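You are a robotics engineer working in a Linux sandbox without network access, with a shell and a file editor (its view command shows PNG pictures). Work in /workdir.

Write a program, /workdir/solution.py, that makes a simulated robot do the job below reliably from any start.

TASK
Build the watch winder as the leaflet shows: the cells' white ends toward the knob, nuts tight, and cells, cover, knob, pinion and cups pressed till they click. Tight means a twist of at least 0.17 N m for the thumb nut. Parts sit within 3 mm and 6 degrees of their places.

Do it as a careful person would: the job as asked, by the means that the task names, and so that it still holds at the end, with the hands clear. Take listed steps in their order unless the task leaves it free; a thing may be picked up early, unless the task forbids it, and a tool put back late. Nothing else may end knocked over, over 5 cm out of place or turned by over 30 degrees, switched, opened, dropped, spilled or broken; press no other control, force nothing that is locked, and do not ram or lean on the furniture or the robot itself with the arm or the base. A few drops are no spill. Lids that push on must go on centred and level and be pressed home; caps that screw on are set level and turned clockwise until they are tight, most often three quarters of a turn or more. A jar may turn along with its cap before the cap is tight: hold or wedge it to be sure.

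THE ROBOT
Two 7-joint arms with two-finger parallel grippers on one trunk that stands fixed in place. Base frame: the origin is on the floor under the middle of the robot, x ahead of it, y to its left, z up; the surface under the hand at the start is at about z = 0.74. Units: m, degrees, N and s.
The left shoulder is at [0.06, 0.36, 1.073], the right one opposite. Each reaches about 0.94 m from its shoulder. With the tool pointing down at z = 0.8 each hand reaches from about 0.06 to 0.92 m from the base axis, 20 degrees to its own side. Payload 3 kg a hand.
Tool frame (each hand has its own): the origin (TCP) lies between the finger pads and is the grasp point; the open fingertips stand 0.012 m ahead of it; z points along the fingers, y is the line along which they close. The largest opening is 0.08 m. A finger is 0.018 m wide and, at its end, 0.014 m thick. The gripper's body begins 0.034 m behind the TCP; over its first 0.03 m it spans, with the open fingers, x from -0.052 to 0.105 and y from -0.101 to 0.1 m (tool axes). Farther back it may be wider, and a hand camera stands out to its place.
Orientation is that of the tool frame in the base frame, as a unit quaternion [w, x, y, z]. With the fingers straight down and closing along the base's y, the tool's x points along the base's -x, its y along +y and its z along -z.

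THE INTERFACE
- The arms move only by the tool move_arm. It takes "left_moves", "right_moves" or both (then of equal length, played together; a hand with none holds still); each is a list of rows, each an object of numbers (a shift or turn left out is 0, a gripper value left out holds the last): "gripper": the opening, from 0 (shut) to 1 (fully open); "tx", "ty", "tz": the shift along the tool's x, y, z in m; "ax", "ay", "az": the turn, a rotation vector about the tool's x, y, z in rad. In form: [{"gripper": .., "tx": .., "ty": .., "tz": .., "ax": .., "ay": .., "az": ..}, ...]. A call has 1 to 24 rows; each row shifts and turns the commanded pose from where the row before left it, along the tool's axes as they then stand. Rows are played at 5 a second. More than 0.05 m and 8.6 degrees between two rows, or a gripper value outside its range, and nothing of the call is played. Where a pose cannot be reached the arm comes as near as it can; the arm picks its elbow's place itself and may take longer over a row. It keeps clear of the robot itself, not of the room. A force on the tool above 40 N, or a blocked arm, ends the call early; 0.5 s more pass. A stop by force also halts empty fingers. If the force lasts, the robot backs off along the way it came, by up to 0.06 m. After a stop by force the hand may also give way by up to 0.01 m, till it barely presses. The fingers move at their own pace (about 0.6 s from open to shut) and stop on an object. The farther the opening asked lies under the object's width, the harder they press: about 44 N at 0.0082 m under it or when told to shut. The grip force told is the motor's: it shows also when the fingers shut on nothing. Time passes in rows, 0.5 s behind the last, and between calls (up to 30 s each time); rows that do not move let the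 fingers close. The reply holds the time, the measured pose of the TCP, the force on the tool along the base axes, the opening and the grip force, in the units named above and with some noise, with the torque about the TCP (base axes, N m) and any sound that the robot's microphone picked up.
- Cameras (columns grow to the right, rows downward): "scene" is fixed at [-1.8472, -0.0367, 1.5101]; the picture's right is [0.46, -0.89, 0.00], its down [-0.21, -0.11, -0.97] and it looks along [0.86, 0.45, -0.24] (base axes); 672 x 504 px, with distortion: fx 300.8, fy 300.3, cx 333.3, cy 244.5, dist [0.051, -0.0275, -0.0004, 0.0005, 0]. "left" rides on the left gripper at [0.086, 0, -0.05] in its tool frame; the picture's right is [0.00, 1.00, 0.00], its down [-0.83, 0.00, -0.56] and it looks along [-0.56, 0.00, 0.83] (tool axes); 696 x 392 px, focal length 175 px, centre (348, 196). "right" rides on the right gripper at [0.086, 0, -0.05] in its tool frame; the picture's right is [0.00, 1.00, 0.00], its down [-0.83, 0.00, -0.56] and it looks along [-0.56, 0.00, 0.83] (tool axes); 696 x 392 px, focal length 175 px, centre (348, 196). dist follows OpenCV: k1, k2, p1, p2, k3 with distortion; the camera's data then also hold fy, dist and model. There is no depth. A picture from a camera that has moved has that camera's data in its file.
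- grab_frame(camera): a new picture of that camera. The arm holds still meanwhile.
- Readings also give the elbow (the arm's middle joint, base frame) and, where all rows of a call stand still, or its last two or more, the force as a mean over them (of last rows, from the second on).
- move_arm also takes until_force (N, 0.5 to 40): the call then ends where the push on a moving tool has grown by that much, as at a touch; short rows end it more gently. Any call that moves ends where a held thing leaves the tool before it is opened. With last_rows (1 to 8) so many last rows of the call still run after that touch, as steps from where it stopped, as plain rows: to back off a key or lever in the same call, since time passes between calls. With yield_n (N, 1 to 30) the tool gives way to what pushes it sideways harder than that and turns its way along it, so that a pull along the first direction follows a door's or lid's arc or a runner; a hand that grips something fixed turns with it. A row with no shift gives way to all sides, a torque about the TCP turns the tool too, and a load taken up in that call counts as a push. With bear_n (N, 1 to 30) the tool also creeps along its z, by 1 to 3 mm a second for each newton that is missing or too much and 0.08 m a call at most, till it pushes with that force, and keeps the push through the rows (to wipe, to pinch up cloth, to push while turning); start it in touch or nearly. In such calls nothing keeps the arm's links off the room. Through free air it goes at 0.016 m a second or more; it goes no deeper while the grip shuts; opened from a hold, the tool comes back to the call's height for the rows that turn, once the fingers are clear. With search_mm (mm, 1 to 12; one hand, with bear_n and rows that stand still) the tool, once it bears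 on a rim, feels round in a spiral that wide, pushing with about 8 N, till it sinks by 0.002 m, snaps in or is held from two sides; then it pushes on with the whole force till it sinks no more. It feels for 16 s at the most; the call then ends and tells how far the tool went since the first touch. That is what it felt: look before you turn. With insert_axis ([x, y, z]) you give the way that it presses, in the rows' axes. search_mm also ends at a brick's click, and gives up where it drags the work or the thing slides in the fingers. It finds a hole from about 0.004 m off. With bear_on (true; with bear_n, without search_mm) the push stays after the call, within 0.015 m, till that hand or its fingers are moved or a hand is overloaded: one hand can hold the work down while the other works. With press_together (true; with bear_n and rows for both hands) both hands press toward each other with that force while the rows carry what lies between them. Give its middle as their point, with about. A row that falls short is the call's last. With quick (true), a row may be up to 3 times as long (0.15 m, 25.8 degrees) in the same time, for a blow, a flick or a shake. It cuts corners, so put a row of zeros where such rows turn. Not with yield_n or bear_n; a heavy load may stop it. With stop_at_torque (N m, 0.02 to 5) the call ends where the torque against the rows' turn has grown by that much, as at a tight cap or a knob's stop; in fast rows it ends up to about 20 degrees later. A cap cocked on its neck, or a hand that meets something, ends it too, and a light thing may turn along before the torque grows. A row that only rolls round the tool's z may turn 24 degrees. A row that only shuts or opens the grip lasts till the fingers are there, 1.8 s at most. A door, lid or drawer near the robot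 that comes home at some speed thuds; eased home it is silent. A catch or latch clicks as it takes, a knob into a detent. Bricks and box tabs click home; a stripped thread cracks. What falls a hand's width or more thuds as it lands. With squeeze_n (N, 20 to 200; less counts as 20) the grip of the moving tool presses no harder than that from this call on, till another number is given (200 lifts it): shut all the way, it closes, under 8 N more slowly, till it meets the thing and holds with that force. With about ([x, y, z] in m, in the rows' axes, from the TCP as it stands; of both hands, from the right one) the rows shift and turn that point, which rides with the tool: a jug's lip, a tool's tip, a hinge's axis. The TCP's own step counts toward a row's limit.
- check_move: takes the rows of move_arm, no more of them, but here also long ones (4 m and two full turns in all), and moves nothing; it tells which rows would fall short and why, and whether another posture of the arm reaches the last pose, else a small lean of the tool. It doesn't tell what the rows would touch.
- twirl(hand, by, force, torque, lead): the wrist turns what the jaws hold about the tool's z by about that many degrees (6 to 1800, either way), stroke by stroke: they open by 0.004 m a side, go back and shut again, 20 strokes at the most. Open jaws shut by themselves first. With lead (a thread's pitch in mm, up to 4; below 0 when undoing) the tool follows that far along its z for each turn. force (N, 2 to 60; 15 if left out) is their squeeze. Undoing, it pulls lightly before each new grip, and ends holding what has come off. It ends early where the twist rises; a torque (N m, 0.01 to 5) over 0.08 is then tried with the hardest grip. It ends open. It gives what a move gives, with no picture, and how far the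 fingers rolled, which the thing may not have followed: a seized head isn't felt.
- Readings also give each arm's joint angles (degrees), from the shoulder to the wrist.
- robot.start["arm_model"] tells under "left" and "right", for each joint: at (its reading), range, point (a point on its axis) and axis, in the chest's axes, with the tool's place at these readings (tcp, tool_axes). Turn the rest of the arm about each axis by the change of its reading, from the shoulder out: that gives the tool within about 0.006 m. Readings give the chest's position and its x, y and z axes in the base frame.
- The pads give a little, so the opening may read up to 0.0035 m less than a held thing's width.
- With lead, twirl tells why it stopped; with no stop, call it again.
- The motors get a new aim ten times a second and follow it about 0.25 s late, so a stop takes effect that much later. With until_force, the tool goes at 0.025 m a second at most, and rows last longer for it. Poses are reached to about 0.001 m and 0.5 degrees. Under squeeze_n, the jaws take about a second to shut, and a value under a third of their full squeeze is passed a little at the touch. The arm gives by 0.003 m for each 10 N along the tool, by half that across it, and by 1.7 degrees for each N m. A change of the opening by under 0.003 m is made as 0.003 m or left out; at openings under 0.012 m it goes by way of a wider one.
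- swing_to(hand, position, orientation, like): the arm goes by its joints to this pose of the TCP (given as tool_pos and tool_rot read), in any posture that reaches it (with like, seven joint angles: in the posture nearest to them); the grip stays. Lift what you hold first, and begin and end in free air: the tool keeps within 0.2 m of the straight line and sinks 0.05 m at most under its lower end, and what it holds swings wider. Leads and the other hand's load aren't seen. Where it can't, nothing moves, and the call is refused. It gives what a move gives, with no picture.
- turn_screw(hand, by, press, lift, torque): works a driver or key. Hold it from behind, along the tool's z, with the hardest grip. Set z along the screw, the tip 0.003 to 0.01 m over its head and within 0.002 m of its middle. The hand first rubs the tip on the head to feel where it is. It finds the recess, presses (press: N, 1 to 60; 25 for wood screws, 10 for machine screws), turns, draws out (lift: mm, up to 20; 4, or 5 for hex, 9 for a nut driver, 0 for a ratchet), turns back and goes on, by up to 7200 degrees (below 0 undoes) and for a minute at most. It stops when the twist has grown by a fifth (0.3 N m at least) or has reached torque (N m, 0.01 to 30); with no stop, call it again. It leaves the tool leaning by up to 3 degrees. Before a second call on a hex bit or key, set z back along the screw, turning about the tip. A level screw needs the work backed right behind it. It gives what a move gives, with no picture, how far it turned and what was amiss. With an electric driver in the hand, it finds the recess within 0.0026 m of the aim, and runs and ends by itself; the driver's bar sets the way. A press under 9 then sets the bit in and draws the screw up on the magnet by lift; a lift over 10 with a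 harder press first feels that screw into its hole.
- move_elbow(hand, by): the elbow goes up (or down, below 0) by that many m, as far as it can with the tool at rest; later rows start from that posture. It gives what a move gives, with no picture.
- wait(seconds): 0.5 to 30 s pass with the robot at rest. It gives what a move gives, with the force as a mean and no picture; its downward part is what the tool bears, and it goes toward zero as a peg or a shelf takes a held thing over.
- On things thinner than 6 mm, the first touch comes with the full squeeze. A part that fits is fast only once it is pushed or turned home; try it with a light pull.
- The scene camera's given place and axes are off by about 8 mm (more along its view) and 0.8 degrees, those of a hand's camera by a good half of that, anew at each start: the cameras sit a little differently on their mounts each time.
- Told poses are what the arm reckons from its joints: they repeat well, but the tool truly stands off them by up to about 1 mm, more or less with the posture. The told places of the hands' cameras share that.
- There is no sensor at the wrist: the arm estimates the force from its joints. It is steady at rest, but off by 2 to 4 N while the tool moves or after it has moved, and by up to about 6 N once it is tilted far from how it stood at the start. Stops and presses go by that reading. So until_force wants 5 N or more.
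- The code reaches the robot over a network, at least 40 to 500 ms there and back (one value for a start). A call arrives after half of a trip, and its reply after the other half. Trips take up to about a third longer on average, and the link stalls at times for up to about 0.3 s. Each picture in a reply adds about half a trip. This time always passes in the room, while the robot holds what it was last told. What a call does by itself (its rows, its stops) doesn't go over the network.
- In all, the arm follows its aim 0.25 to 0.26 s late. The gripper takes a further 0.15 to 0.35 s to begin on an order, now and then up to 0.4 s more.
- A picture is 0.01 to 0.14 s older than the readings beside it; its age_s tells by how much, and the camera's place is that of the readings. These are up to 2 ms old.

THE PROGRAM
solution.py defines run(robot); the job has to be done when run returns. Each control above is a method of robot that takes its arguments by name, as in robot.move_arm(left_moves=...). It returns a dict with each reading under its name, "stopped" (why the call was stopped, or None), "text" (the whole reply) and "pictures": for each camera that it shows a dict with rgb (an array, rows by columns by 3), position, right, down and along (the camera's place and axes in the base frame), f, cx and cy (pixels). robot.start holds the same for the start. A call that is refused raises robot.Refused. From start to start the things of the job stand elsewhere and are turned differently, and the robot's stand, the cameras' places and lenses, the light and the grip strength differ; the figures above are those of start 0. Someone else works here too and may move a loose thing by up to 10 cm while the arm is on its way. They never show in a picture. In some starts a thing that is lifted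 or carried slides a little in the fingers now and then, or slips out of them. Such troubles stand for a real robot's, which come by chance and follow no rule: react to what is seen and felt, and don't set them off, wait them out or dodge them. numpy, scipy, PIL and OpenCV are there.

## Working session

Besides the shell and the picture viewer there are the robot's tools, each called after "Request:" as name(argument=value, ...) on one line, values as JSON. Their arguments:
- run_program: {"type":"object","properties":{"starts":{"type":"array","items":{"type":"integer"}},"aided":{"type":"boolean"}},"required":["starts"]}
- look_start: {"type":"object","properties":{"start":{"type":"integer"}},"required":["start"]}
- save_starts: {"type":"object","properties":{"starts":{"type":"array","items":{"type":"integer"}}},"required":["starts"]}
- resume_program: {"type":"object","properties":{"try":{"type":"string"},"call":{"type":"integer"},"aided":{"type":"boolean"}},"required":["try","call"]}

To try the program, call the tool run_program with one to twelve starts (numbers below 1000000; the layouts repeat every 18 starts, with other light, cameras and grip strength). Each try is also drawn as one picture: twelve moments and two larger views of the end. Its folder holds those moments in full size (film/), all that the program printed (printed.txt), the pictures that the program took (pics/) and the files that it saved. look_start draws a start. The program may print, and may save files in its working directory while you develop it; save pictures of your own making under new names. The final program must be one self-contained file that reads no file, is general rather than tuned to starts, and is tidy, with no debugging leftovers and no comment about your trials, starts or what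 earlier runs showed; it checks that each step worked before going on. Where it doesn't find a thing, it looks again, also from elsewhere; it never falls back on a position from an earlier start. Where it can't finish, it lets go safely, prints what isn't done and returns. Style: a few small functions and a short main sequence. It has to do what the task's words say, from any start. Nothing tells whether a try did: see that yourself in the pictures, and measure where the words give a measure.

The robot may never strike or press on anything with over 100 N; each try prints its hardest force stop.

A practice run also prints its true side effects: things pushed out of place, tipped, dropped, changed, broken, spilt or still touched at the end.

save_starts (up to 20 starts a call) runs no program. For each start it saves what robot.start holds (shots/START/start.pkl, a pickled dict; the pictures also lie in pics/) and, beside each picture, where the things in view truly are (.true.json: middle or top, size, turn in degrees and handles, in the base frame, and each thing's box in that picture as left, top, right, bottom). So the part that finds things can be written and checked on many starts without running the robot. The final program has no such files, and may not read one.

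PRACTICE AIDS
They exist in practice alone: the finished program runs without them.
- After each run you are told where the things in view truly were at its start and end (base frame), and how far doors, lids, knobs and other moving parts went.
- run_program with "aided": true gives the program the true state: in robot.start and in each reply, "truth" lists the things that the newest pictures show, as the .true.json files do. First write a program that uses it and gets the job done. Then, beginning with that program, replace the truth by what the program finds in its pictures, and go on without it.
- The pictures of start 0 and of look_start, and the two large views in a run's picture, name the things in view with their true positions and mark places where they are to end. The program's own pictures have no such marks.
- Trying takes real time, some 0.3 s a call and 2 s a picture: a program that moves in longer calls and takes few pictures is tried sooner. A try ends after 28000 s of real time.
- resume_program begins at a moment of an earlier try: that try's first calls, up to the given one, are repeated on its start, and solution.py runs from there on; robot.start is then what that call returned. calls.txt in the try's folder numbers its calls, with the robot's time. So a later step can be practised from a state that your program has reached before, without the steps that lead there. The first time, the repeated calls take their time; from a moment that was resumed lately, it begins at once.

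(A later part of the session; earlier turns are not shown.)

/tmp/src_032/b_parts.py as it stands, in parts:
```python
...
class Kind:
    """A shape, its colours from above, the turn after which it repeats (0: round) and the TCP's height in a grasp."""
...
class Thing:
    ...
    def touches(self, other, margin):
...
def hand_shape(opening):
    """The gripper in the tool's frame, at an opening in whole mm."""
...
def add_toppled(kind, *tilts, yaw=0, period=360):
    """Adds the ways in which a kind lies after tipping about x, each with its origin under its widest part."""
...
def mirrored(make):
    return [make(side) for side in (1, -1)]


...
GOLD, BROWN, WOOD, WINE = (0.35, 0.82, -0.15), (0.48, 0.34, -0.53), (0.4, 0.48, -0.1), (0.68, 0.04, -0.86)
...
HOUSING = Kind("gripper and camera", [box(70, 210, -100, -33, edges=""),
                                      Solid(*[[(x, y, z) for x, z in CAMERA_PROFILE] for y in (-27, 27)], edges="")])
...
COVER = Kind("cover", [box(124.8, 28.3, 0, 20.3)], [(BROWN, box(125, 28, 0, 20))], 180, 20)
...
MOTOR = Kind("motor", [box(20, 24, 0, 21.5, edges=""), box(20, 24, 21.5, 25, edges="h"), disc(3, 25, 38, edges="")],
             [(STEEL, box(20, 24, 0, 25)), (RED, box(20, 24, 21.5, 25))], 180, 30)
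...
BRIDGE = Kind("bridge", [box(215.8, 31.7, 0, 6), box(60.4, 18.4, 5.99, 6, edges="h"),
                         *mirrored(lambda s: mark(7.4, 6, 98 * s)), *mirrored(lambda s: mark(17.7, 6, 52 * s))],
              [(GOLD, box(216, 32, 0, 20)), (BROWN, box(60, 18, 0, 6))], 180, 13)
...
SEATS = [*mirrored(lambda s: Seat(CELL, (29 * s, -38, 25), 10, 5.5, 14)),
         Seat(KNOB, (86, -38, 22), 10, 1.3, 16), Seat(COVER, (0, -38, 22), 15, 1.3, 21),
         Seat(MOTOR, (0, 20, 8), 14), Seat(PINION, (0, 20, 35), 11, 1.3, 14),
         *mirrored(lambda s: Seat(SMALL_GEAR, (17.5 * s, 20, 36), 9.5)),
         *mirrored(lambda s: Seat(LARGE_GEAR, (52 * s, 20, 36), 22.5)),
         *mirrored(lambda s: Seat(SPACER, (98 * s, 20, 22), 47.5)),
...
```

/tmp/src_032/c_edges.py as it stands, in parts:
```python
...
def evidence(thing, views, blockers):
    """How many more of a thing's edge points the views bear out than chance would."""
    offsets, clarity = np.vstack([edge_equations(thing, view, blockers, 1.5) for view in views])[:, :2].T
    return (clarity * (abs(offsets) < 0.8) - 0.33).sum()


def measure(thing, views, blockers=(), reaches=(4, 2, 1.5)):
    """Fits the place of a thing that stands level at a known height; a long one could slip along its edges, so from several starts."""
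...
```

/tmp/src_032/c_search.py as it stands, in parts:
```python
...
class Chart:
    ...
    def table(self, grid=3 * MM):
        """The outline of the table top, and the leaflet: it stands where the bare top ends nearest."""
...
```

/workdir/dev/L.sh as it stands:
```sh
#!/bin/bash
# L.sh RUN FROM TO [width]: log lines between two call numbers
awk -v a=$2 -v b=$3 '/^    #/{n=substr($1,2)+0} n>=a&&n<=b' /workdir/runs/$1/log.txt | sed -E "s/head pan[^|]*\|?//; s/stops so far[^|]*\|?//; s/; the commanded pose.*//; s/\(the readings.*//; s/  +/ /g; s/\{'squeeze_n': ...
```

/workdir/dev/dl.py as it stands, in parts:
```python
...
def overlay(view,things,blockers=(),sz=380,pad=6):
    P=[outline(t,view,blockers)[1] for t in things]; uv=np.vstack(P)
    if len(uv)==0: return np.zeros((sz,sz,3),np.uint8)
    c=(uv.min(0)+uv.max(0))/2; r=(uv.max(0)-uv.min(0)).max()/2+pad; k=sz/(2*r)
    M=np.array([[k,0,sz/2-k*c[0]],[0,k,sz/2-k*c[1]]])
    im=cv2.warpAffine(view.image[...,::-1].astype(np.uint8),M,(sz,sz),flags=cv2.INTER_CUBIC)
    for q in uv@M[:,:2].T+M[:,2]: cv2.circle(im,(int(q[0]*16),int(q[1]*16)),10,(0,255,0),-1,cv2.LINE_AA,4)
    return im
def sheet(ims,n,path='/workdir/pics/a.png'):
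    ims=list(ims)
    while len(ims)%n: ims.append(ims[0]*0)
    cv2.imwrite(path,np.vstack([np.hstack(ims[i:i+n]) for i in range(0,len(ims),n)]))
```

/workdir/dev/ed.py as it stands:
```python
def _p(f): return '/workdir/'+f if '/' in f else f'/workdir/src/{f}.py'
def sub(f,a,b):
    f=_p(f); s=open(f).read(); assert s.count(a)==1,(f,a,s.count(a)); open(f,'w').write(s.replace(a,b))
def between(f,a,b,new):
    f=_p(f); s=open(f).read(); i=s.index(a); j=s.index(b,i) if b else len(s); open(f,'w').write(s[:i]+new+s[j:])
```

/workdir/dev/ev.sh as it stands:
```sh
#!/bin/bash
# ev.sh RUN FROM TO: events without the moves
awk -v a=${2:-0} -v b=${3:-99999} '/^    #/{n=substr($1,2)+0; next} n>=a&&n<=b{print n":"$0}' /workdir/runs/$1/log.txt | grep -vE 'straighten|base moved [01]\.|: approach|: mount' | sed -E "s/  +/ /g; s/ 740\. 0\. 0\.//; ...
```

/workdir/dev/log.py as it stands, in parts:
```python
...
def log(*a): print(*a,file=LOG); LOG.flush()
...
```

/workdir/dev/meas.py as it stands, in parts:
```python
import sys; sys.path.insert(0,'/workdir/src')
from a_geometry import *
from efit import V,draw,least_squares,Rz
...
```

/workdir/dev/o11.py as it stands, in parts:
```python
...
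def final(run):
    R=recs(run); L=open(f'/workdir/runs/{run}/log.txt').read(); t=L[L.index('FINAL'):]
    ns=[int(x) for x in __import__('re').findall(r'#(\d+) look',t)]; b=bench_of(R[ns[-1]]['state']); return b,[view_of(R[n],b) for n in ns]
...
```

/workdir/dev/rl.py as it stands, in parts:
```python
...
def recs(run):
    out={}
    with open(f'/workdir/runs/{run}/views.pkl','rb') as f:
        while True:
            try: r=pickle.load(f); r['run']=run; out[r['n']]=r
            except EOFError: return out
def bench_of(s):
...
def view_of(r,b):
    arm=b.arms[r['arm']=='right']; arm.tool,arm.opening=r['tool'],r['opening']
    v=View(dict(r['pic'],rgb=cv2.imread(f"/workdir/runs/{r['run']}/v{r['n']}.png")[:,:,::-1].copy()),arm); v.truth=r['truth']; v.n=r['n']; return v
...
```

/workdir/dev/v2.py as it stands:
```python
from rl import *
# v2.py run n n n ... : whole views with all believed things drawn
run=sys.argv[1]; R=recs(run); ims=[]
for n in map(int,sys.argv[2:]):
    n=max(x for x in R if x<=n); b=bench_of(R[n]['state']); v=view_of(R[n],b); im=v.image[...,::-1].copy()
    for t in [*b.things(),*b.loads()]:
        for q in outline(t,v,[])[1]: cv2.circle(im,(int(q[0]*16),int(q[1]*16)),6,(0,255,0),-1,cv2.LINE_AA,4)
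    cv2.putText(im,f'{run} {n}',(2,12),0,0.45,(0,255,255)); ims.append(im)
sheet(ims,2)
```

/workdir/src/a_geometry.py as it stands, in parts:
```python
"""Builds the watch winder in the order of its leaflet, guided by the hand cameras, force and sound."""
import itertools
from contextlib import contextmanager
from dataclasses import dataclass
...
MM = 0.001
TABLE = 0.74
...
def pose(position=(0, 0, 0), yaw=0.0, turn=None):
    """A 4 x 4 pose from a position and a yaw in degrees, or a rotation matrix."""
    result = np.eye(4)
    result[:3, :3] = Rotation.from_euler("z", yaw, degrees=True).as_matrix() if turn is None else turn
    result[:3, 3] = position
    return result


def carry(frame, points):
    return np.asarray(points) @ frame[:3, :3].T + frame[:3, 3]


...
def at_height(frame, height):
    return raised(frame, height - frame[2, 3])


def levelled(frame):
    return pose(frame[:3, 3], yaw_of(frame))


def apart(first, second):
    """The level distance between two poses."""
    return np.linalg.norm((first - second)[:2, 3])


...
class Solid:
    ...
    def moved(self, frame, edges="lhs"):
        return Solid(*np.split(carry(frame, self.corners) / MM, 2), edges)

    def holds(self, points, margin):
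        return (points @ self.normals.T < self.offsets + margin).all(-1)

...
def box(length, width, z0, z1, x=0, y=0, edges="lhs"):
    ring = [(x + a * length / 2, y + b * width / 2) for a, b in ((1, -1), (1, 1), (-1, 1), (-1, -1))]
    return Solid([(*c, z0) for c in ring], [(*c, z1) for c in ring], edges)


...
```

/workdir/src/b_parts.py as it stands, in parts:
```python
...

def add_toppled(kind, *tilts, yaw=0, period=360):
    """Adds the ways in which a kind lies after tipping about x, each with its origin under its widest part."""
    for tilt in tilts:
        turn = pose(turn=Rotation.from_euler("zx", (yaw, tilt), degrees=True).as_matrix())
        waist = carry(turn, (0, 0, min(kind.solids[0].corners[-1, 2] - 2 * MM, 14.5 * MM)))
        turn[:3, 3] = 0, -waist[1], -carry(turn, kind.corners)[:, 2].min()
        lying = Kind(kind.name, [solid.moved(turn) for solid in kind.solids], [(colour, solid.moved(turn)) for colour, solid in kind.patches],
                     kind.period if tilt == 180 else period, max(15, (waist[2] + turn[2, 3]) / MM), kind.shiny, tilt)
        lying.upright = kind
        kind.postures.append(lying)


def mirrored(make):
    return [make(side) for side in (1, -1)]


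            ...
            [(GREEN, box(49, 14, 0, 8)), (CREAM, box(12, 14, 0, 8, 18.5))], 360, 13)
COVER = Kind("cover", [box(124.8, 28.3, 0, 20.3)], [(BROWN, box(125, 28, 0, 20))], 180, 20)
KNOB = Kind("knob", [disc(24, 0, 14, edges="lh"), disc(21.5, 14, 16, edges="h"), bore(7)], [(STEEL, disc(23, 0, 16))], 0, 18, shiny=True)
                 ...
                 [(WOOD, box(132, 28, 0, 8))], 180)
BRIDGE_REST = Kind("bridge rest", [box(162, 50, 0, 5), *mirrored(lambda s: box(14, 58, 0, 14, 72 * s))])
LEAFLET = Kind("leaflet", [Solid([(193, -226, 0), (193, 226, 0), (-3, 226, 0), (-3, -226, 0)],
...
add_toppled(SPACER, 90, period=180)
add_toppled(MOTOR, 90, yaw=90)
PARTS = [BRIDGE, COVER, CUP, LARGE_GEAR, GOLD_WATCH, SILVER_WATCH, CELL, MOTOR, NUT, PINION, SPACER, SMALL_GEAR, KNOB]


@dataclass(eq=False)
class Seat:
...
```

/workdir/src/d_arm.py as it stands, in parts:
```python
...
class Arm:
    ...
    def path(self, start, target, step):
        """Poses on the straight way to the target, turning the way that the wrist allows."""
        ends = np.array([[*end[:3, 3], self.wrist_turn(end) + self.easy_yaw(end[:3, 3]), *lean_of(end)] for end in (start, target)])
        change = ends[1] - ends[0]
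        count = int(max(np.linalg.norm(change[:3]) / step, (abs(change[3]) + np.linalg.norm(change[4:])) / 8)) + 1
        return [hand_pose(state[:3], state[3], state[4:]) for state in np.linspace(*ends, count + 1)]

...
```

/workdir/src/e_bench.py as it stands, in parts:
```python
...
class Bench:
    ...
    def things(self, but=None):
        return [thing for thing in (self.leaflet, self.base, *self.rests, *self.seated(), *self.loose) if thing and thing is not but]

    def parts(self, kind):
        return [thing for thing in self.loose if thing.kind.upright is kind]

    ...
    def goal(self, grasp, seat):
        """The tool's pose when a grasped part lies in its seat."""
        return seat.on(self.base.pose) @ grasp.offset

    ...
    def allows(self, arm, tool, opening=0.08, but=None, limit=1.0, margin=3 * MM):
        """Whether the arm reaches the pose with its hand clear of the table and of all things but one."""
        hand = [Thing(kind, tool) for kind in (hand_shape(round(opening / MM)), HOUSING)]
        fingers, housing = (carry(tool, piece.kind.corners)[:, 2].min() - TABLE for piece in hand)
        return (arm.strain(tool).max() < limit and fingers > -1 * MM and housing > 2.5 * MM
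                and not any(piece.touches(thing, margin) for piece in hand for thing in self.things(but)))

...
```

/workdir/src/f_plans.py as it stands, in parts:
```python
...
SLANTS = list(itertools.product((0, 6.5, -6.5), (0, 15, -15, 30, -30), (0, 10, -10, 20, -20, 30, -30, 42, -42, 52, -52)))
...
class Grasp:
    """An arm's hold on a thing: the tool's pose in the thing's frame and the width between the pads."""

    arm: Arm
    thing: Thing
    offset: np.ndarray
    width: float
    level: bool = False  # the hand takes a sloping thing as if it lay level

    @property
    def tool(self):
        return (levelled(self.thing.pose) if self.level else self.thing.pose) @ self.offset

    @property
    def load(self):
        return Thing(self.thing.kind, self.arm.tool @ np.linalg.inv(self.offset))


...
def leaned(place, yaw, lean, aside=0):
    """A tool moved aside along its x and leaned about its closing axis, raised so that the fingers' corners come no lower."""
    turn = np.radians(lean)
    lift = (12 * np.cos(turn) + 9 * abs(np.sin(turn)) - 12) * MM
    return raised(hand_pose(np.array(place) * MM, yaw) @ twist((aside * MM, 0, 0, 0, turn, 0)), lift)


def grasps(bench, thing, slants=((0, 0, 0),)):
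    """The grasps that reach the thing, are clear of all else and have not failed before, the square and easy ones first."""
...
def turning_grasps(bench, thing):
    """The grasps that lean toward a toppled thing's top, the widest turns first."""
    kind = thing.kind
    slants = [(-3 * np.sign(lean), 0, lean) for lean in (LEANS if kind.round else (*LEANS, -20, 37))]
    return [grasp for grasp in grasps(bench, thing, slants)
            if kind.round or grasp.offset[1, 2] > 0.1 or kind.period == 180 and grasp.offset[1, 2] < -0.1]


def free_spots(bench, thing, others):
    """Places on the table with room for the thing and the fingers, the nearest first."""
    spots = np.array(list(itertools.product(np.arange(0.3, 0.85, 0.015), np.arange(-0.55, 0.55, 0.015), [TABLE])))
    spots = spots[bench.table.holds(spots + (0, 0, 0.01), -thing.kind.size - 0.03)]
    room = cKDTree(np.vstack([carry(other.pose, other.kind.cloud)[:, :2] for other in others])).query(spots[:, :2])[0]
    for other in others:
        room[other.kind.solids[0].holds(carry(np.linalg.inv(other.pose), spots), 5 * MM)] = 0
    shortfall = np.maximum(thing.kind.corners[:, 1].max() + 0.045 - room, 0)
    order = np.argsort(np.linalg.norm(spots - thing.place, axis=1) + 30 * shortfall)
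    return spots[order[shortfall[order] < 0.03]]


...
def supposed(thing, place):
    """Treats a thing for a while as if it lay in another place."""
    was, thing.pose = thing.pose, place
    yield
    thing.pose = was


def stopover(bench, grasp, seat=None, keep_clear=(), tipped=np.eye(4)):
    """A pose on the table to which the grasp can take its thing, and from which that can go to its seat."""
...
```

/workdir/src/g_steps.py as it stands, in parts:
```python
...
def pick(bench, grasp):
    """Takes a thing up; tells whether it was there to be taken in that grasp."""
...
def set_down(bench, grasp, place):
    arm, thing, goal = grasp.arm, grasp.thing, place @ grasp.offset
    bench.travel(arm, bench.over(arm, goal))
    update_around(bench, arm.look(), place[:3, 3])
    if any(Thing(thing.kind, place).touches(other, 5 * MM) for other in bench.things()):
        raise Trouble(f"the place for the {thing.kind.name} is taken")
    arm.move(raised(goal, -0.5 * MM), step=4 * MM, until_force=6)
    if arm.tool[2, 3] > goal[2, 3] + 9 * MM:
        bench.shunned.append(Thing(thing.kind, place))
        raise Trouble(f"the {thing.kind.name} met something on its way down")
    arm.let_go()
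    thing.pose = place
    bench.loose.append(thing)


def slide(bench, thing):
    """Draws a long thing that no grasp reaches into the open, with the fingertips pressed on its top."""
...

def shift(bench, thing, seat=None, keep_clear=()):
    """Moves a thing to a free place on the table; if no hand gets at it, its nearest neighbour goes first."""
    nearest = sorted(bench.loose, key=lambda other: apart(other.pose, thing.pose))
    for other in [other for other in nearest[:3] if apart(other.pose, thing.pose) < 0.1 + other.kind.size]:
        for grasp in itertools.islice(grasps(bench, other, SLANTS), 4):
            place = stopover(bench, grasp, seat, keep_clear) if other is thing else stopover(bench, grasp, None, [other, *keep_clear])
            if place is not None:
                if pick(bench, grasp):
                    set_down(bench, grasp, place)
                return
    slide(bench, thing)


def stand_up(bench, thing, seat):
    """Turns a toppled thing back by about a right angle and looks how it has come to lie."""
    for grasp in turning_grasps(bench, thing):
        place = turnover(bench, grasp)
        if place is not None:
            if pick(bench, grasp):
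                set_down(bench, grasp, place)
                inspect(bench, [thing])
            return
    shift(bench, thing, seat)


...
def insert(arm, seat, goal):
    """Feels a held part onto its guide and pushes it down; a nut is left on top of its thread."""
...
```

View /workdir/pics/a.png

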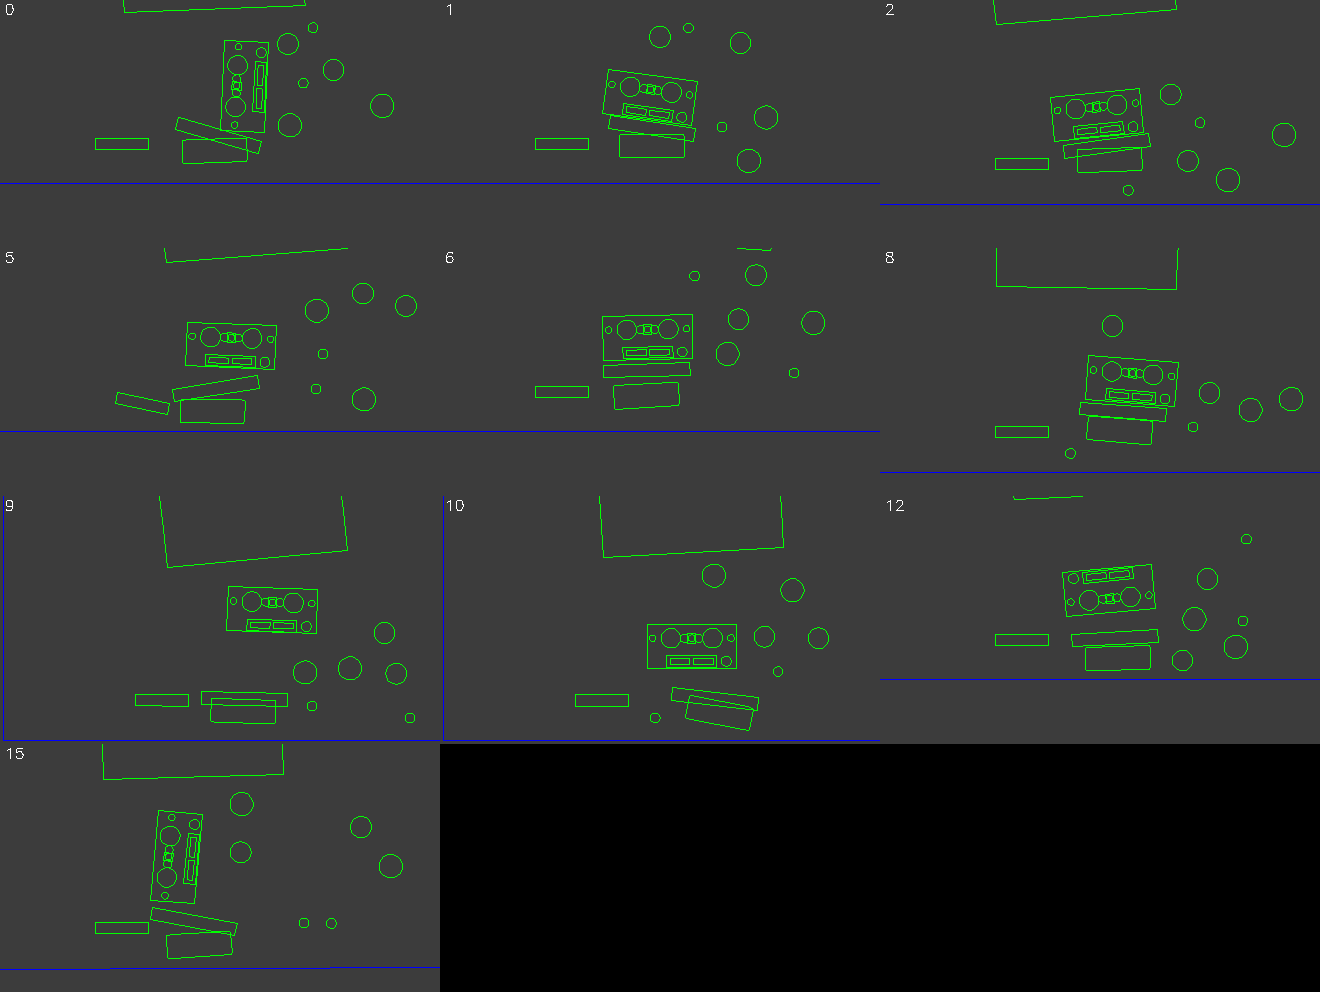

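```bash
cd /workdir/dev; export OMP_NUM_THREADS=1 OPENBLAS_NUM_THREADS=1; cat > k4.py <<'E'
from rl import *
run='033_start6'; R=recs(run)
for n in sorted(R)[::-1]:
    b=bench_of(R[n]['state'])
    if b.parts(BRIDGE): break
b.done=SEATS[:12]; b.loose=[t for t in b.loose if t.kind.upright in [x.kind for x in SEATS[12:]]]
br=b.parts(BRIDGE)[0]
for d in np.arange(0,0.3,0.03):
    p=pose((0,d,0))@br.pose
    with supposed(br,at_height(levelled(p),TABLE)):
        g=Grasp(b.arms[0],br,leaned((0,0,13),0,0),0.0317); hand=[Thing(k,g.tool) for k in (hand_shape(42),HOUSING)]
        print(d,[o.kind.name for o in b.things(br) if Thing(BRIDGE,p).touches(o,-0.001)],b.table.holds(p[:3,3],-0.06),any(grasps(b,br)),[t.kind.name for t in b.things(br) if any(h.touches(t,0.003) for h in hand)],
          [b.allows(a,br.pose@leaned((0,0,18),y,0),0.062,but=br) for a in b.arms for y in (90,270)])
E
python3 k4.py; grep -c . ../src/f_plans.py; grep -n "arange(0.035" ../src/f_plans.py; for s in 1 2 5 6 8 9 10 12 15; do python3 - $s <<'E'
import sys; s=sys.argv[1]
from rl import *
R=recs(f'033_start{s}'); out=[]
for n in sorted(R):
    for t in R[n]['truth']:
        if 'rest' in t['name']:
            k=(t['name'],tuple(np.round(t['centre'],3).tolist()),t['yaw'])
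            if k not in [o[1] for o in out]: out.append((n,k))
print(s,out)
E
done
```

```text
0.0 [] True False ['base', 'bridge rest', 'cell', 'cell', 'cover', 'motor', 'pinion', 'small gear', 'small gear'] [True, True, True, True]
0.03 [] True False ['base', 'bridge rest', 'cell', 'cover', 'motor', 'pinion', 'small gear', 'large gear'] [False, True, False, True]
0.06 [] True False ['base', 'bridge rest', 'cell', 'cover', 'large gear', 'spacer'] [False, True, False, True]
0.09 [] True False ['base', 'bridge rest', 'large gear', 'spacer'] [False, True, False, True]
0.12 [] True False ['base', 'spacer'] [False, True, False, True]
0.15 [] True False ['cell rest'] [True, True, True, True]
0.18 [] True False ['cell rest'] [True, True, True, True]
0.21 [] True False ['cell rest'] [True, True, True, True]
0.24 [] True False ['cell rest'] [True, True, np.False_, np.False_]
0.27 [] True False ['cell rest'] [True, True, np.False_, np.False_]
138
116:    for length, way in itertools.product(np.arange(0.035, 0.3, 0.03), np.insert(circle(2), 2, 0, 1)):
1 []
2 [(34, ('cell rest', (0.49, 0.145, 0.746), -90.0)), (38, ('bridge rest', (0.5, -0.075, 0.747), -88.0))]
5 [(37, ('bridge rest', (0.492, -0.032, 0.747), -90.0)), (37, ('cell rest', (0.54, 0.145, 0.746), -90.0)), (114, ('bridge rest', (0.491, -0.032, 0.747), -90.0)), (184, ('bridge rest', (0.49, -0.032, 0.747), -90.0)), (273, ('bridge rest', (0.489, -0.032, 0.747), -89.0)), (370, ('cell rest', (0.537, 0.146, 0.746), -93.0)), (435, ('cell rest', (0.512, 0.144, 0.746), -102.0))]
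6 []
8 [(29, ('cell rest', (0.44, 0.145, 0.746), -90.0)), (36, ('bridge rest', (0.444, -0.099, 0.747), -95.0))]
9 [(39, ('bridge rest', (0.362, -0.108, 0.747), -91.0)), (102, ('cell rest', (0.39, 0.095, 0.746), -90.0)), (132, ('bridge rest', (0.362, -0.108, 0.747), -92.0)), (193, ('bridge rest', (0.33, -0.106, 0.747), -97.0))]
10 []
12 [(34, ('cell rest', (0.54, 0.145, 0.746), -90.0)), (38, ('bridge rest', (0.495, -0.095, 0.747), -89.0))]
15 []
```

```bash
cd /workdir; dev/ev.sh 033_start3 560 720 170 | head -50; grep -n "met something" runs/033_start3/log.txt | head -2
```

```text
567: set_down cell [570. -100. 180.]
579: there True cell [569.5 -98.7 -179.4] agree 0.92 true [0.5 1.3 -1. ] h 16 dyaw 0 tilt 11
587: set_down cell [645. -130. 150.]
591: !set_down: the cell slipped out of the fingers
623: stock [578.4 -262.1 -12. ] 18 of 19 cup[449. -481.] large gear[516. 30.] large gear[392. 174.] gold watch[522. -576.] silver watch[764. -459.] cell[735. 112.] motor[
635: INSPECT 623 635 cell [645.6 -129.4] -> cell [647.7 -114.3 154.8] true [0.7 -0. -1. ] h 17 dyaw 0 tilt 78
641: there True cell [647.5 -113.9 154.9] agree 0.95 true [0.4 0.3 -1. ] h 17 dyaw 0 tilt 78
649: set_down cell [570. -100. 180.]
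661: there True cell [570.9 -98.8 -179.6] agree 0.91 true [0.9 1.2 -1. ] h 16 dyaw -0 tilt 79
668: set_down cell [645. -130. 150.]
680: there True cell [645.5 -130.7 149.4] agree 0.95 true [1.6 0.1 -1. ] h 16 dyaw 1 tilt 79
688: set_down cell [570. -100. 180.]
692: !set_down: the cell met something on its way down
693: set_down cell [645. -130. 150.]
697: !set_down: the cell met something on its way down
697: !GAVE UP cover
698: set_down cell [720. -115. 90.]
702: !set_down: the cell met something on its way down
703: set_down cell [465. -70. 180.]
707: !set_down: the cell met something on its way down
779:  !set_down: the cell met something on its way down
786:  !set_down: the cell met something on its way down
```

```bash
cd /workdir; dev/ev.sh 033_start5 280 640 150 | grep -v stock | head -60
```

```text
281: INSPECT 269 281 bridge [530.2 -42.2] -> bridge [547.6 -41.4 740.1 0.5 -0.3 99. ] true [0.4 -0.4 -0.1] h 6 dyaw -0 tilt 0
350: !GAVE UP bridge
350:FIT 3 cover round 0 call 350 real 718
355: there True cover [532.4 294.5 68.4] agree 0.96 true [0.3 0.5 0. ] h 21 dyaw -0 tilt 0
367: FAKE left the tool cover [579.3 66.6 821.6 0.1 -0.1 -97.2]
367:FIT 3 cover round 1 call 367 real 744
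413: INSPECT 402 413 cover [579.3 66.6] -> cover [575.6 73.1 86.3] true [0.8 1.6 0. ] h 27 dyaw -0 tilt 13
424: there True cover [575.2 72.4 86. ] agree 0.69 true [1.5 1.3 0. ] h 27 dyaw 0 tilt 13
432: set_down cover [630. 110. 150.]
441: there False cover [628.3 109.7 165.3] agree 0.76 true [0.3 -0.2 0. ] h 21 dyaw 1 tilt 0
446: there True cover [628.6 109.5 165.5] agree 0.82 true [0.7 -0.3 0. ] h 21 dyaw 0 tilt 0
458: FAKE left the tool cover [580.3 61.3 822. -0.1 0.2 -96.5]
458:FIT 3 cover round 2 call 458 real 901
494: base moved 7.7 [655.4 -77.6 -92.1] agree 0.83 true [0.4 -0.4 0. ] h 70 dyaw 0 tilt 0
505: INSPECT 494 505 cover [579.3 66.6] -> cover [579.9 60.8 83.6] true [0.2 -0.1 0. ] h 21 dyaw 0 tilt 0
511: there True spacer [482.3 121.2 0. ] agree 0.61 true [-0.3 -0.2 0. ] h 29 dyaw 0 tilt 0
519: set_down spacer [600. 185. 30.]
531: there True spacer [600.2 185.2 30. ] agree 0.70 true [0.2 0.8 0. ] h 29 dyaw 0 tilt 0
539: set_down spacer [660. 155. 30.]
551: there True spacer [660.4 154.7 30. ] agree 0.78 true [-0.2 0.5 0. ] h 29 dyaw 0 tilt 0
557: set_down spacer [675. 95. 30.]
569: there True spacer [674.9 94.6 30. ] agree 0.87 true [0.7 1.2 0. ] h 29 dyaw 0 tilt 0
577: set_down spacer [660. 155. 30.]
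589: there True spacer [659.4 154. 30. ] agree 0.76 true [1. 0.5 0. ] h 29 dyaw 0 tilt 0
593: set_down spacer [675. 95. 30.]
605: there True spacer [675.2 95. 30. ] agree 0.84 true [0.3 0.9 0. ] h 29 dyaw 0 tilt 0
613: set_down spacer [660. 155. 30.]
625: there True spacer [660.5 155.2 30. ] agree 0.69 true [0.8 0.5 0. ] h 29 dyaw 0 tilt 0
633: set_down spacer [675. 95. 30.]
```

```bash
cd /workdir; dev/L.sh 033_start3 680 699 190; dev/ev.sh 033_start3 100 500 150 | grep -v "stock\|there" | head -30; cd dev;  python3 v2.py 033_start3 680 691 696 701
```

```text
 #680 look right
 there True cell [ 645.5 -130.7 740. 0. 0. 149.4] agree 0.95 true [ 1.6 0.1 -1. ] h 16 dyaw 1 tilt 79
 #681 1201.6 r 13{'until_force': 8} [ 645.6 -131.7 752.8] yaw 59.2 lean 0.3 j [23, 43, -2, 107, 2, 30, -40] F [0, 0, -1] w 59.2 g 0.1 
 #682 1202.4 r 1 [ 645.7 -130.6 752.5] yaw 59.3 lean 0.3 j [23, 43, -2, 107, 2, 31, -39] F [-1, 0, 1] w 59.2 g 0.0 
 #683 1203.3 r 1 [ 645.7 -131.1 753.6] yaw 59.7 lean 0.3 j [23, 43, -1, 107, 2, 30, -40] F [-1, 0, 0] w 59.2 g 0.0 
 #684 1204.2 r 1 [ 644.9 -130.5 752.8] yaw 59.3 lean 0.3 j [23, 43, -2, 107, 2, 31, -39] F [2, -1, 1] w 59.2 g 0.1 
 #685 1205.0 r 1 [ 645.3 -130.6 753.1] yaw 59.3 lean 0.4 j [23, 43, -2, 107, 2, 31, -39] F [2, 0, 0] w 59.2 g 0.0 
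 #686 1205.9 r 1 [ 646.1 -130.6 753. ] yaw 59.3 lean 0.2 j [23, 43, -2, 107, 2, 30, -39] F [0, 0, -1] w 59.2 g 0.1 
 #687 1207.7 r 1 [ 646.1 -131.1 753.1] yaw 59.7 lean 0.4 j [23, 43, -1, 107, 2, 30, -40] F [0, 0, 0] w 49.2 g 33.6 
 #688 1208.9 r 3 [ 645.9 -131. 772.7] yaw 59.7 lean 0.4 j [24, 40, -3, 108, 4, 32, -41] F [1, 0, -1] w 49.2 g 33.5 
 set_down cell [ 570. -100. 740. 0. 0. 180.]
 #689 1210.0 r 2 [ 645.3 -130.3 825.7] yaw 59.7 lean 0.3 j [24, 34, -3, 110, 3, 37, -40] F [1, 1, -2] w 50.0 g 0.0 
 #690 1211.5 r 4 [ 570.4 -100. 816.2] yaw 89.5 lean 0.1 j [24, 28, 3, 122, -4, 30, -60] F [0, -2, 2] w 48.8 g 33.8 
 #691 look right
 #692 1215.6 r 16{'until_force': 6} [570.7 -99.5 763. ] yaw 90.2 lean 0.3 j [24, 35, 3, 120, -5, 25, -60] F [0, -1, 0] w 48.8 g 34.2 stopped in row 15 (right hand): TOUCH
 !set_down: the cell met something on its way down
 #693 1217.2 r 4 [ 570.8 -100. 793.1] yaw 90.2 lean 0.3 j [23, 31, 4, 121, -4, 28, -60] F [2, -1, 0] w 48.8 g 33.7 
 set_down cell [ 645. -130. 740. 0. 0. 150.]
 #694 1218.0 r 1 [ 570.3 -100.1 816.9] yaw 90.2 lean 0.1 j [23, 28, 4, 122, -4, 30, -60] F [-1, -1, 0] w 48.8 g 34.6 
 #695 1219.5 r 4 [ 645.6 -130.1 824.7] yaw 60.1 lean 0.4 j [23, 34, -1, 109, 2, 37, -40] F [-2, -1, -1] w 48.8 g 34.3 
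 #696 look right
 #697 1224.2 r 19{'until_force': 6} [ 644.9 -129.5 762.9] yaw 60.1 lean 0.1 j [23, 42, -1, 107, 1, 31, -39] F [0, -1, 1] w 48.8 g 34.4 stopped in row 18 (right hand): TOUCH
 !set_down: the cell met something on its way down
 !GAVE UP cover
 #698 1225.7 r 4 [ 645.1 -129.3 792.9] yaw 60.1 lean 0.2 j [23, 38, -1, 108, 1, 34, -39] F [1, -2, -1] w 48.8 g 34.0 
 set_down cell [ 720. -115. 740. 0. 0. 90.]
 #699 1226.6 r 1 [ 645. -129.8 824. ] yaw 60.1 lean 0.3 j [23, 34, -1, 109, 1, 37, -39] F [2, -1, -1] w 48.8 g 34.3 
118: INSPECT 105 118 bridge [372.8 -179.8] -> bridge [372.3 -180.6 754.3 0.6 0. 93.8] true [-0.4 0.3 -0.3] h 6 dyaw 0 tilt 0
134: !trouble the bridge slipped out of the fingers
134:FIT 12 bridge round 2 call 134 real 269
177: INSPECT 165 177 bridge [372.7 -180.7] -> bridge [371.6 -180.8 754.3 0.5 0. 93.8] true [-0.2 -0.4 -0.3] h 6 dyaw 0 tilt 0
197: FAKE left the tool bridge [405.2 -189.4 799.9 -0.2 -0.1 77.3]
197:FIT 12 bridge round 3 call 197 real 367
245: INSPECT 233 245 bridge [405.2 -189.4] -> bridge [408.2 -190.2 749.4 -1.3 4.6 75.1] true [0.9 0.4 -9.4] h 24 dyaw -0 tilt 5
259: set_down cell [495. -55. 120.]
273: press() h 3.9 off [0.8 -0.6]
290: INSPECT 276 290 bridge [438.8 -74.1] -> bridge [440.4 -81.5 743.6 3.6 1.3 75.5] true [-0.2 -0.9 -3.5] h 13 dyaw -0 tilt 4
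305:FIT 3 cover round 0 call 305 real 571
306: set_down bridge [615. 5. 30.]
328: INSPECT 312 328 bridge [615. 5.] -> bridge [615.1 5.4 740.2 0.2 0. 30.2] true [-0.3 -0.3 -0.2] h 6 dyaw -0 tilt 0
342: set_down cover [495. 170. 150.]
367: FAKE left the tool cover [529.7 -164.9 822.3 -0. -0.1 19.7]
367:FIT 3 cover round 1 call 367 real 674
421: INSPECT 397 421 cover [493.9 171.5] -> cover [531.9 -114.2 170. ] no truth
435: set_down cover [690. -55. 180.]
459: FAKE left the tool cover [531.5 -165.1 822.7 0.1 0.4 -18.3]
459:FIT 3 cover round 2 call 459 real 812
```

View /workdir/pics/a.png

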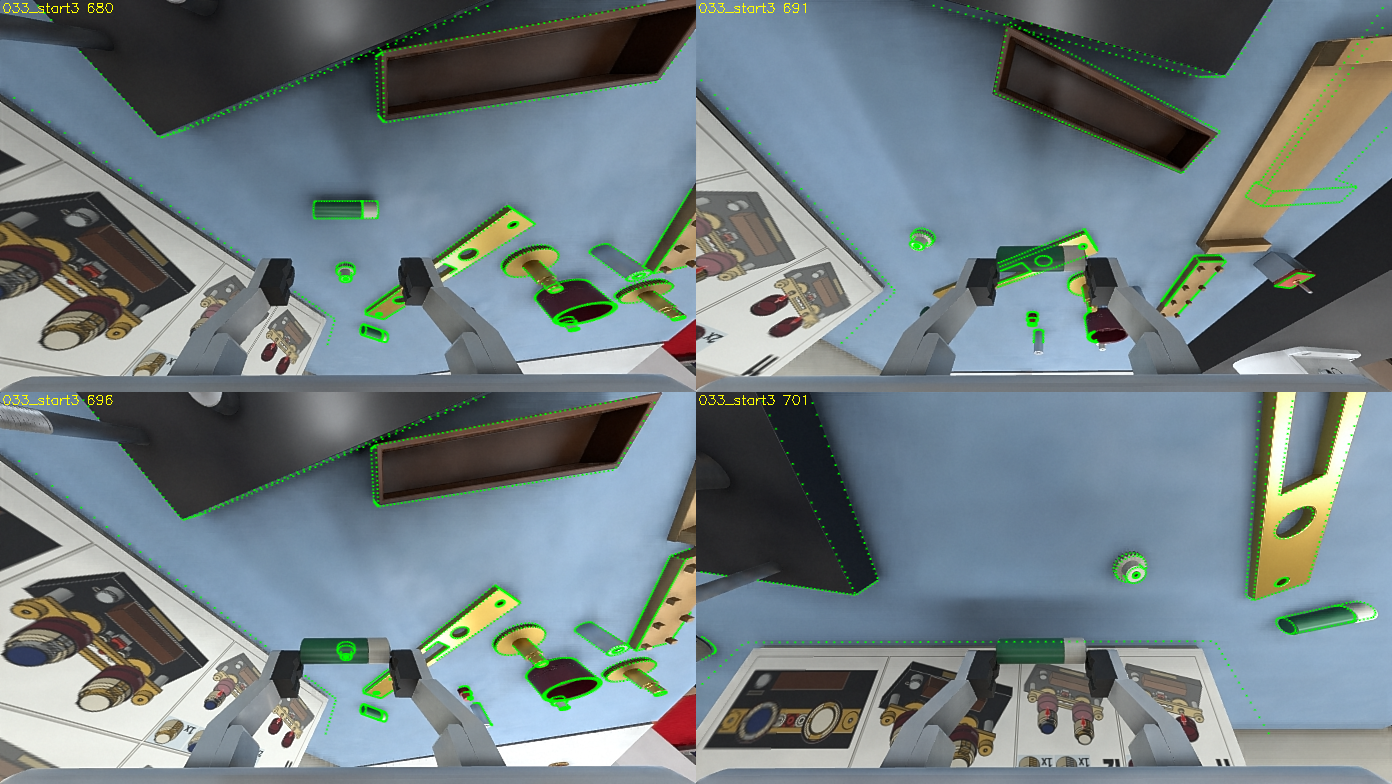

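```bash
cd /workdir; for s in 0 1 2 3 5 6 8 9 10 12 15 17; do grep -E "INSPECT.*cover" runs/033_start$s/log.txt | head -3 | sed -E "s/  +/ /g; s/\[ /[/g; s/^/$s/" | cut -c1-150; done; cd dev; cat > k5.py <<'E'
from rl import *
import re
ims=[]
for s in (1,6,10,12,15,17):
    run=f'033_start{s}'; R=recs(run); L=[l for l in open(f'/workdir/runs/{run}/log.txt') if re.match(r' INSPECT \d+ \d+ cover|  FAKE',l)]
    k=max(i for i,l in enumerate(L) if 'FAKE' in l); a=int(L[k+1].split()[1]); P=np.array(re.findall(r'[-\d.]+',L[k])[:2],float)/1000
    for n in [n for n in sorted(R) if n>a][:3]:
        b=bench_of(R[n]['state']); v=view_of(R[n],b); im=v.image[:330,150:550,::-1].copy(); cv2.putText(im,f'{s} {n}',(2,12),0,0.45,(0,255,255)); ims.append(cv2.resize(im,None,fx=0.6,fy=0.6,interpolation=cv2.INTER_AREA))
sheet(ims,6)
E
python3 k5.py
```

```text
0 INSPECT 368 379 cover [675.9 82.8] -> cover [657.9 7.4 740. 0. 0. 26.7] true [0.4 0.5 0. ] h 21 dyaw 0 tilt 180
0 INSPECT 437 464 cover [675.9 82.8] -> cover [628.8 -19.6 748. -4.3 7. 7.5] true [2.2 1. -7.8] h 36 dyaw -1 tilt 173
0 INSPECT 474 486 cover [686.8 -4.3] -> cover [676.3 -4.8 740. 0. 0. 6.3] true [-0.3 -0.2 0. ] h 21 dyaw 1 tilt 180
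1 INSPECT 308 319 cover [668.7 119.1] -> cover [664.5 117.6 755.9 -3.8 12.9 61.4] true [4.5 2.1 -15.2] h 50 dyaw 0 tilt 14
1 INSPECT 396 420 cover [667.3 114.2] -> cover [647. 100. 765.1 -7.4 12.8 93.5] true [30. 2.9 -18.7] h 56 dyaw -1 tilt 88
1 INSPECT 486 497 cover [645.7 123. ] -> nothing true [6.3 2.1 -18.8] h 57 dyaw -0 tilt 90
2 INSPECT 389 400 cover [672.7 114.5] -> cover [669.5 114.4 740. 0. 0. 105.9] true [0.8 0.3 0. ] h 21 dyaw 0 tilt 0
2 INSPECT 461 472 cover [662.2 96.5] -> cover [736.5 109.8 740. 0. 0. 109. ] no truth
2 INSPECT 493 505 cover [735. 110.] -> cover [734.1 109.5 740. 0. 0. 150.6] true [0.4 -0.4 0. ] h 21 dyaw -1 tilt 180
3 INSPECT 397 421 cover [493.9 171.5] -> cover [531.9 -114.2 740. 0. 0. 170. ] no truth
3 INSPECT 489 513 cover [493.9 171.5] -> cover [532.1 -168.3 740. 0. 0. 158.1] true [0.8 1. 0. ] h 21 dyaw -0 tilt 180
5 INSPECT 402 413 cover [579.3 66.6] -> cover [575.6 73.1 740. 0. 0. 86.3] true [0.8 1.6 0. ] h 27 dyaw -0 tilt 13
5 INSPECT 494 505 cover [579.3 66.6] -> cover [579.9 60.8 740. 0. 0. 83.6] true [0.2 -0.1 0. ] h 21 dyaw 0 tilt 0
6 INSPECT 311 322 cover [729. 116.6] -> cover [704.2 129.4 754.6 4.7 11.6 113.7] true [5.4 -2. -13.7] h 48 dyaw 1 tilt 167
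6 INSPECT 404 428 cover [734.2 124.3] -> nothing true [-3. 34.7 -82.9] h 28 dyaw 5 tilt 90
6 INSPECT 459 483 cover [734.2 124.3] -> nothing true [-3. 34.7 -82.9] h 28 dyaw 5 tilt 90
8 INSPECT 301 312 cover [501.8 25.7] -> cover [509. 32.3 744.5 2.7 2.5 84.8] true [-0.1 -0.3 -4.5] h 28 dyaw 0 tilt 4
8 INSPECT 359 370 cover [509.2 33.1] -> cover [507.1 33.5 744.4 2.3 2.6 86.4] true [0.7 -0. -4.4] h 28 dyaw -0 tilt 4
8 INSPECT 444 455 cover [505.8 10.6] -> cover [505.1 11.5 744.8 5. 2.5 87.9] true [0.7 -1.3 -4.7] h 29 dyaw 0 tilt 7
9 INSPECT 398 410 cover [542.5 -97.4] -> cover [496.7 -102.3 740. 0. 0. 108.2] true [0.2 -0.4 0. ] h 21 dyaw -0 tilt 180
9 INSPECT 458 470 cover [542.5 -97.4] -> cover [539.4 -90.9 740. 0. 0. 82. ] true [-0. -0.6 0. ] h 21 dyaw -0 tilt 180
10 INSPECT 314 338 cover [538.1 14.9] -> nothing true [-6.2 37.7 -82.5] h 28 dyaw 4 tilt 165
10 INSPECT 369 380 cover [538.1 14.9] -> nothing true [-6.2 37.7 -82.5] h 28 dyaw 4 tilt 165
10 INSPECT 410 434 cover [538.1 14.9] -> nothing true [-6.2 37.7 -82.5] h 28 dyaw 4 tilt 165
12 INSPECT 321 332 cover [650.7 80.4] -> nothing true [11.7 12.6 -81.6] h 51 dyaw 21 tilt 90
12 INSPECT 371 382 cover [650.7 80.4] -> nothing true [11.7 12.6 -81.6] h 51 dyaw 21 tilt 90
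12 INSPECT 413 424 cover [650.7 80.4] -> nothing true [11.7 12.6 -81.6] h 51 dyaw 21 tilt 90
15 INSPECT 384 411 cover [581.8 139.5] -> nothing true [0.6 6.3 -81.9] h 28 dyaw -31 tilt 90
15 INSPECT 448 472 cover [581.8 139.5] -> nothing true [0.6 6.3 -81.9] h 28 dyaw -31 tilt 90
15 INSPECT 507 531 cover [581.8 139.5] -> nothing true [0.6 6.3 -81.9] h 28 dyaw -31 tilt 90
17 INSPECT 476 500 cover [630.1 111.1] -> cover [542.4 105.1 756.6 22.7 -0.1 89.7] no truth
17 INSPECT 557 595 cover [630.1 111.1] -> nothing no truth
17 INSPECT 635 659 cover [630.1 111.1] -> nothing no truth
```

View /workdir/pics/a.png

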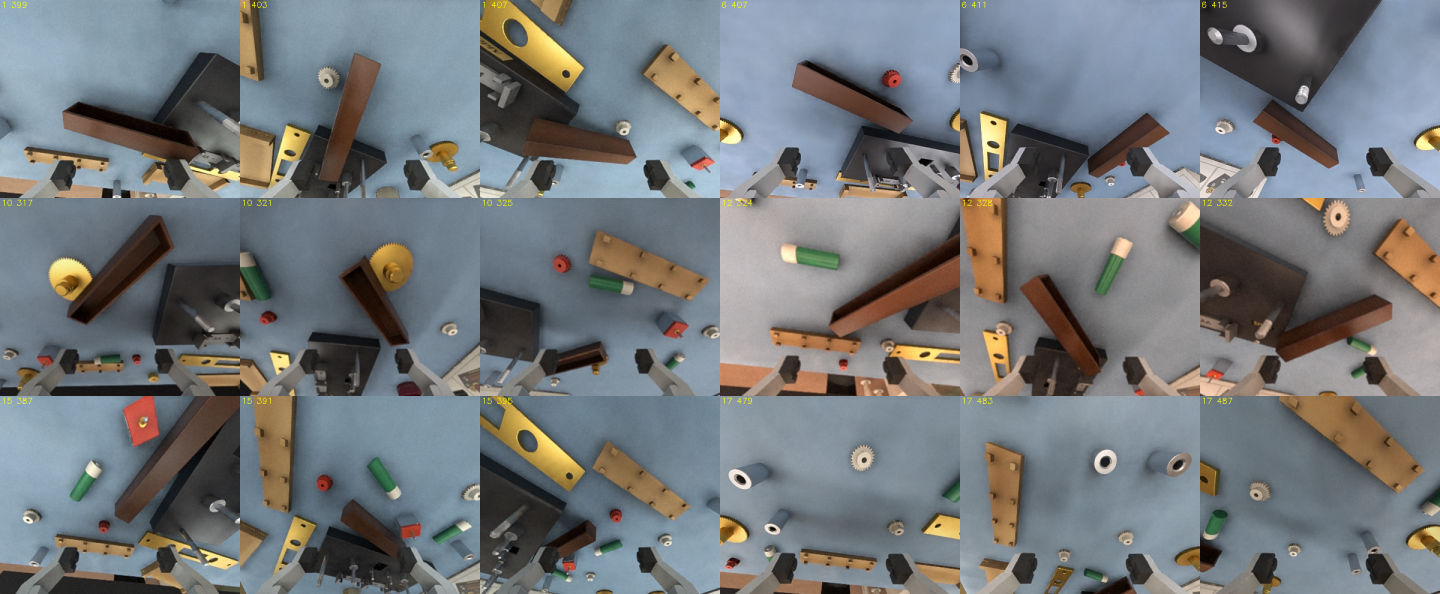

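```bash
cd /workdir/dev; cat > /tmp/e3.py <<'E'
import sys; sys.path.insert(0,'/workdir/dev')
from ed import *
between('b_parts','def add_toppled','def mirrored','''def add_toppled(kind, *tilts, roll=0, yaw=0, period=360):
    """Adds the ways in which a kind lies after tipping about x, each with its origin under its widest part."""
    for tilt in tilts:
        turn = pose(turn=Rotation.from_euler("xzx", (roll, yaw, tilt), degrees=True).as_matrix())
        corners, waist = carry(turn, kind.corners), carry(turn, (0, 0, min(kind.solids[0].corners[-1, 2] - 2 * MM, 14.5 * MM)))
        turn[:3, 3] = -(corners[:, 0].min() + corners[:, 0].max()) / 2, -waist[1], -corners[:, 2].min()
        grip = max(15, (waist[2] + turn[2, 3]) / MM, np.ptp(corners[:, 2]) / MM - 29)
        lying = Kind(kind.name, [solid.moved(turn) for solid in kind.solids], [(colour, solid.moved(turn)) for colour, solid in kind.patches],
                     kind.period if tilt == 180 else period, grip, kind.shiny, tilt)
        lying.upright = kind
        kind.postures.append(lying)


''')
sub('b_parts','[box(124.8, 28.3, 0, 20.3)]','[box(124.8, 28.3, 0, 20.3), box(120, 23.5, 0, 0.01, edges="l")]')
sub('b_parts','''add_toppled(MOTOR, 90, yaw=90)
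''','''add_toppled(MOTOR, 90, yaw=90)
add_toppled(COVER, 90, 180, yaw=90)
add_toppled(COVER, 180, roll=90, yaw=90)
add_toppled(COVER, 180, roll=-90, yaw=90)
''')
sub('b_parts','*mirrored(lambda s: box(14, 58, 0, 14, 72 * s))])','*mirrored(lambda s: box(14, 58, 0, 14, 72 * s))], [(WOOD, box(162, 52, 0, 6))], 180)')
sub('f_plans','''    slants = [(-3 * np.sign(lean), 0, lean) for''','''    aside = max(3, kind.corners[:, 1].max() / MM - 26)
    slants = [(-aside * np.sign(lean), 0, lean) for''')
sub('f_plans','''    level: bool = False  # the hand takes a sloping thing as if it lay level
''','''    level: bool = False  # the hand takes a sloping thing as if it lay level
    sag: float = 9 * MM  # how far the thing may have slid down in the fingers
''')
sub('g_steps','''    if arm.tool[2, 3] > goal[2, 3] + 9 * MM:
''','''    if arm.tool[2, 3] > goal[2, 3] + grasp.sag:
        grasp.sag = arm.tool[2, 3] - goal[2, 3] + 3 * MM
''')
between('g_steps','def shift(','def stand_up','''def shift(bench, thing, seat=None, keep_clear=()):
    """Moves a thing to a free place on the table; if no hand gets at it, what is in the way goes first."""
    first = first_to_move(bench, thing)
    for grasp in itertools.islice(grasps(bench, first, SLANTS), 4):
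        place = stopover(bench, grasp, seat, keep_clear) if first is thing else stopover(bench, grasp, None, [first, *keep_clear])
        if place is not None:
            if pick(bench, grasp):
                set_down(bench, grasp, place)
            return
    slide(bench, thing)


''')
sub('f_plans','''def free_spots(''','''def first_to_move(bench, thing):
    """The neighbour that keeps the hands from a thing; if none does, the thing itself."""
    nearest, cleared = sorted(bench.loose, key=lambda other: apart(other.pose, thing.pose)), copy.copy(bench)
    for count, other in enumerate(nearest[:4]):
        cleared.loose = nearest[count + 1:]
        if any(grasps(cleared, thing, SLANTS)):
            return other
    return thing


def free_spots(''')
sub('a_geometry','import itertools\n','import copy\nimport itertools\n')
E
python3 /tmp/e3.py; export OMP_NUM_THREADS=1 OPENBLAS_NUM_THREADS=1; cat > k6.py <<'E'
from rl import *
for k in COVER.postures: print(k.tilt,k.period,k.grip,k.corners.min(0)*1000,k.corners.max(0)*1000,len(k.edges))
run='033_start3'; R=recs(run); b=bench_of(R[680]['state']); V=[view_of(R[n],b) for n in (680,691,696)]
c=b.parts(COVER)[0]; t=Thing(COVER.postures[2],c.pose@pose(yaw=90)); measure(t,V)
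for L,W in ((121,24.5),(120,23.5),(119,22.5),(118,21.5)):
    k=Kind('x',[box(W,L,20.29,20.3,edges='h')]); print(L,W,[round(evidence(Thing(k,t.pose),[v],[])) for v in V])
sheet([overlay(v,[t],sz=450) for v in V],3)
E
python3 k6.py
```

```text
0 180 20 [-62.4  -14.15   0.  ] [62.4  14.15 20.3 ] 478
90 360 95.8 [-14.15  -5.8    0.  ] [ 14.15  14.5  124.8 ] 624
180 180 15 [-14.15 -62.4    0.  ] [14.15 62.4  20.3 ] 624
180 180 15 [-10.15 -62.4    0.  ] [10.15 62.4  28.3 ] 620
180 180 15 [-10.15 -62.4    0.  ] [10.15 62.4  28.3 ] 624
121 24.5 [-26, 8, -24]
120 23.5 [27, 22, 37]
119 22.5 [10, -29, 76]
118 21.5 [52, 17, -41]
```

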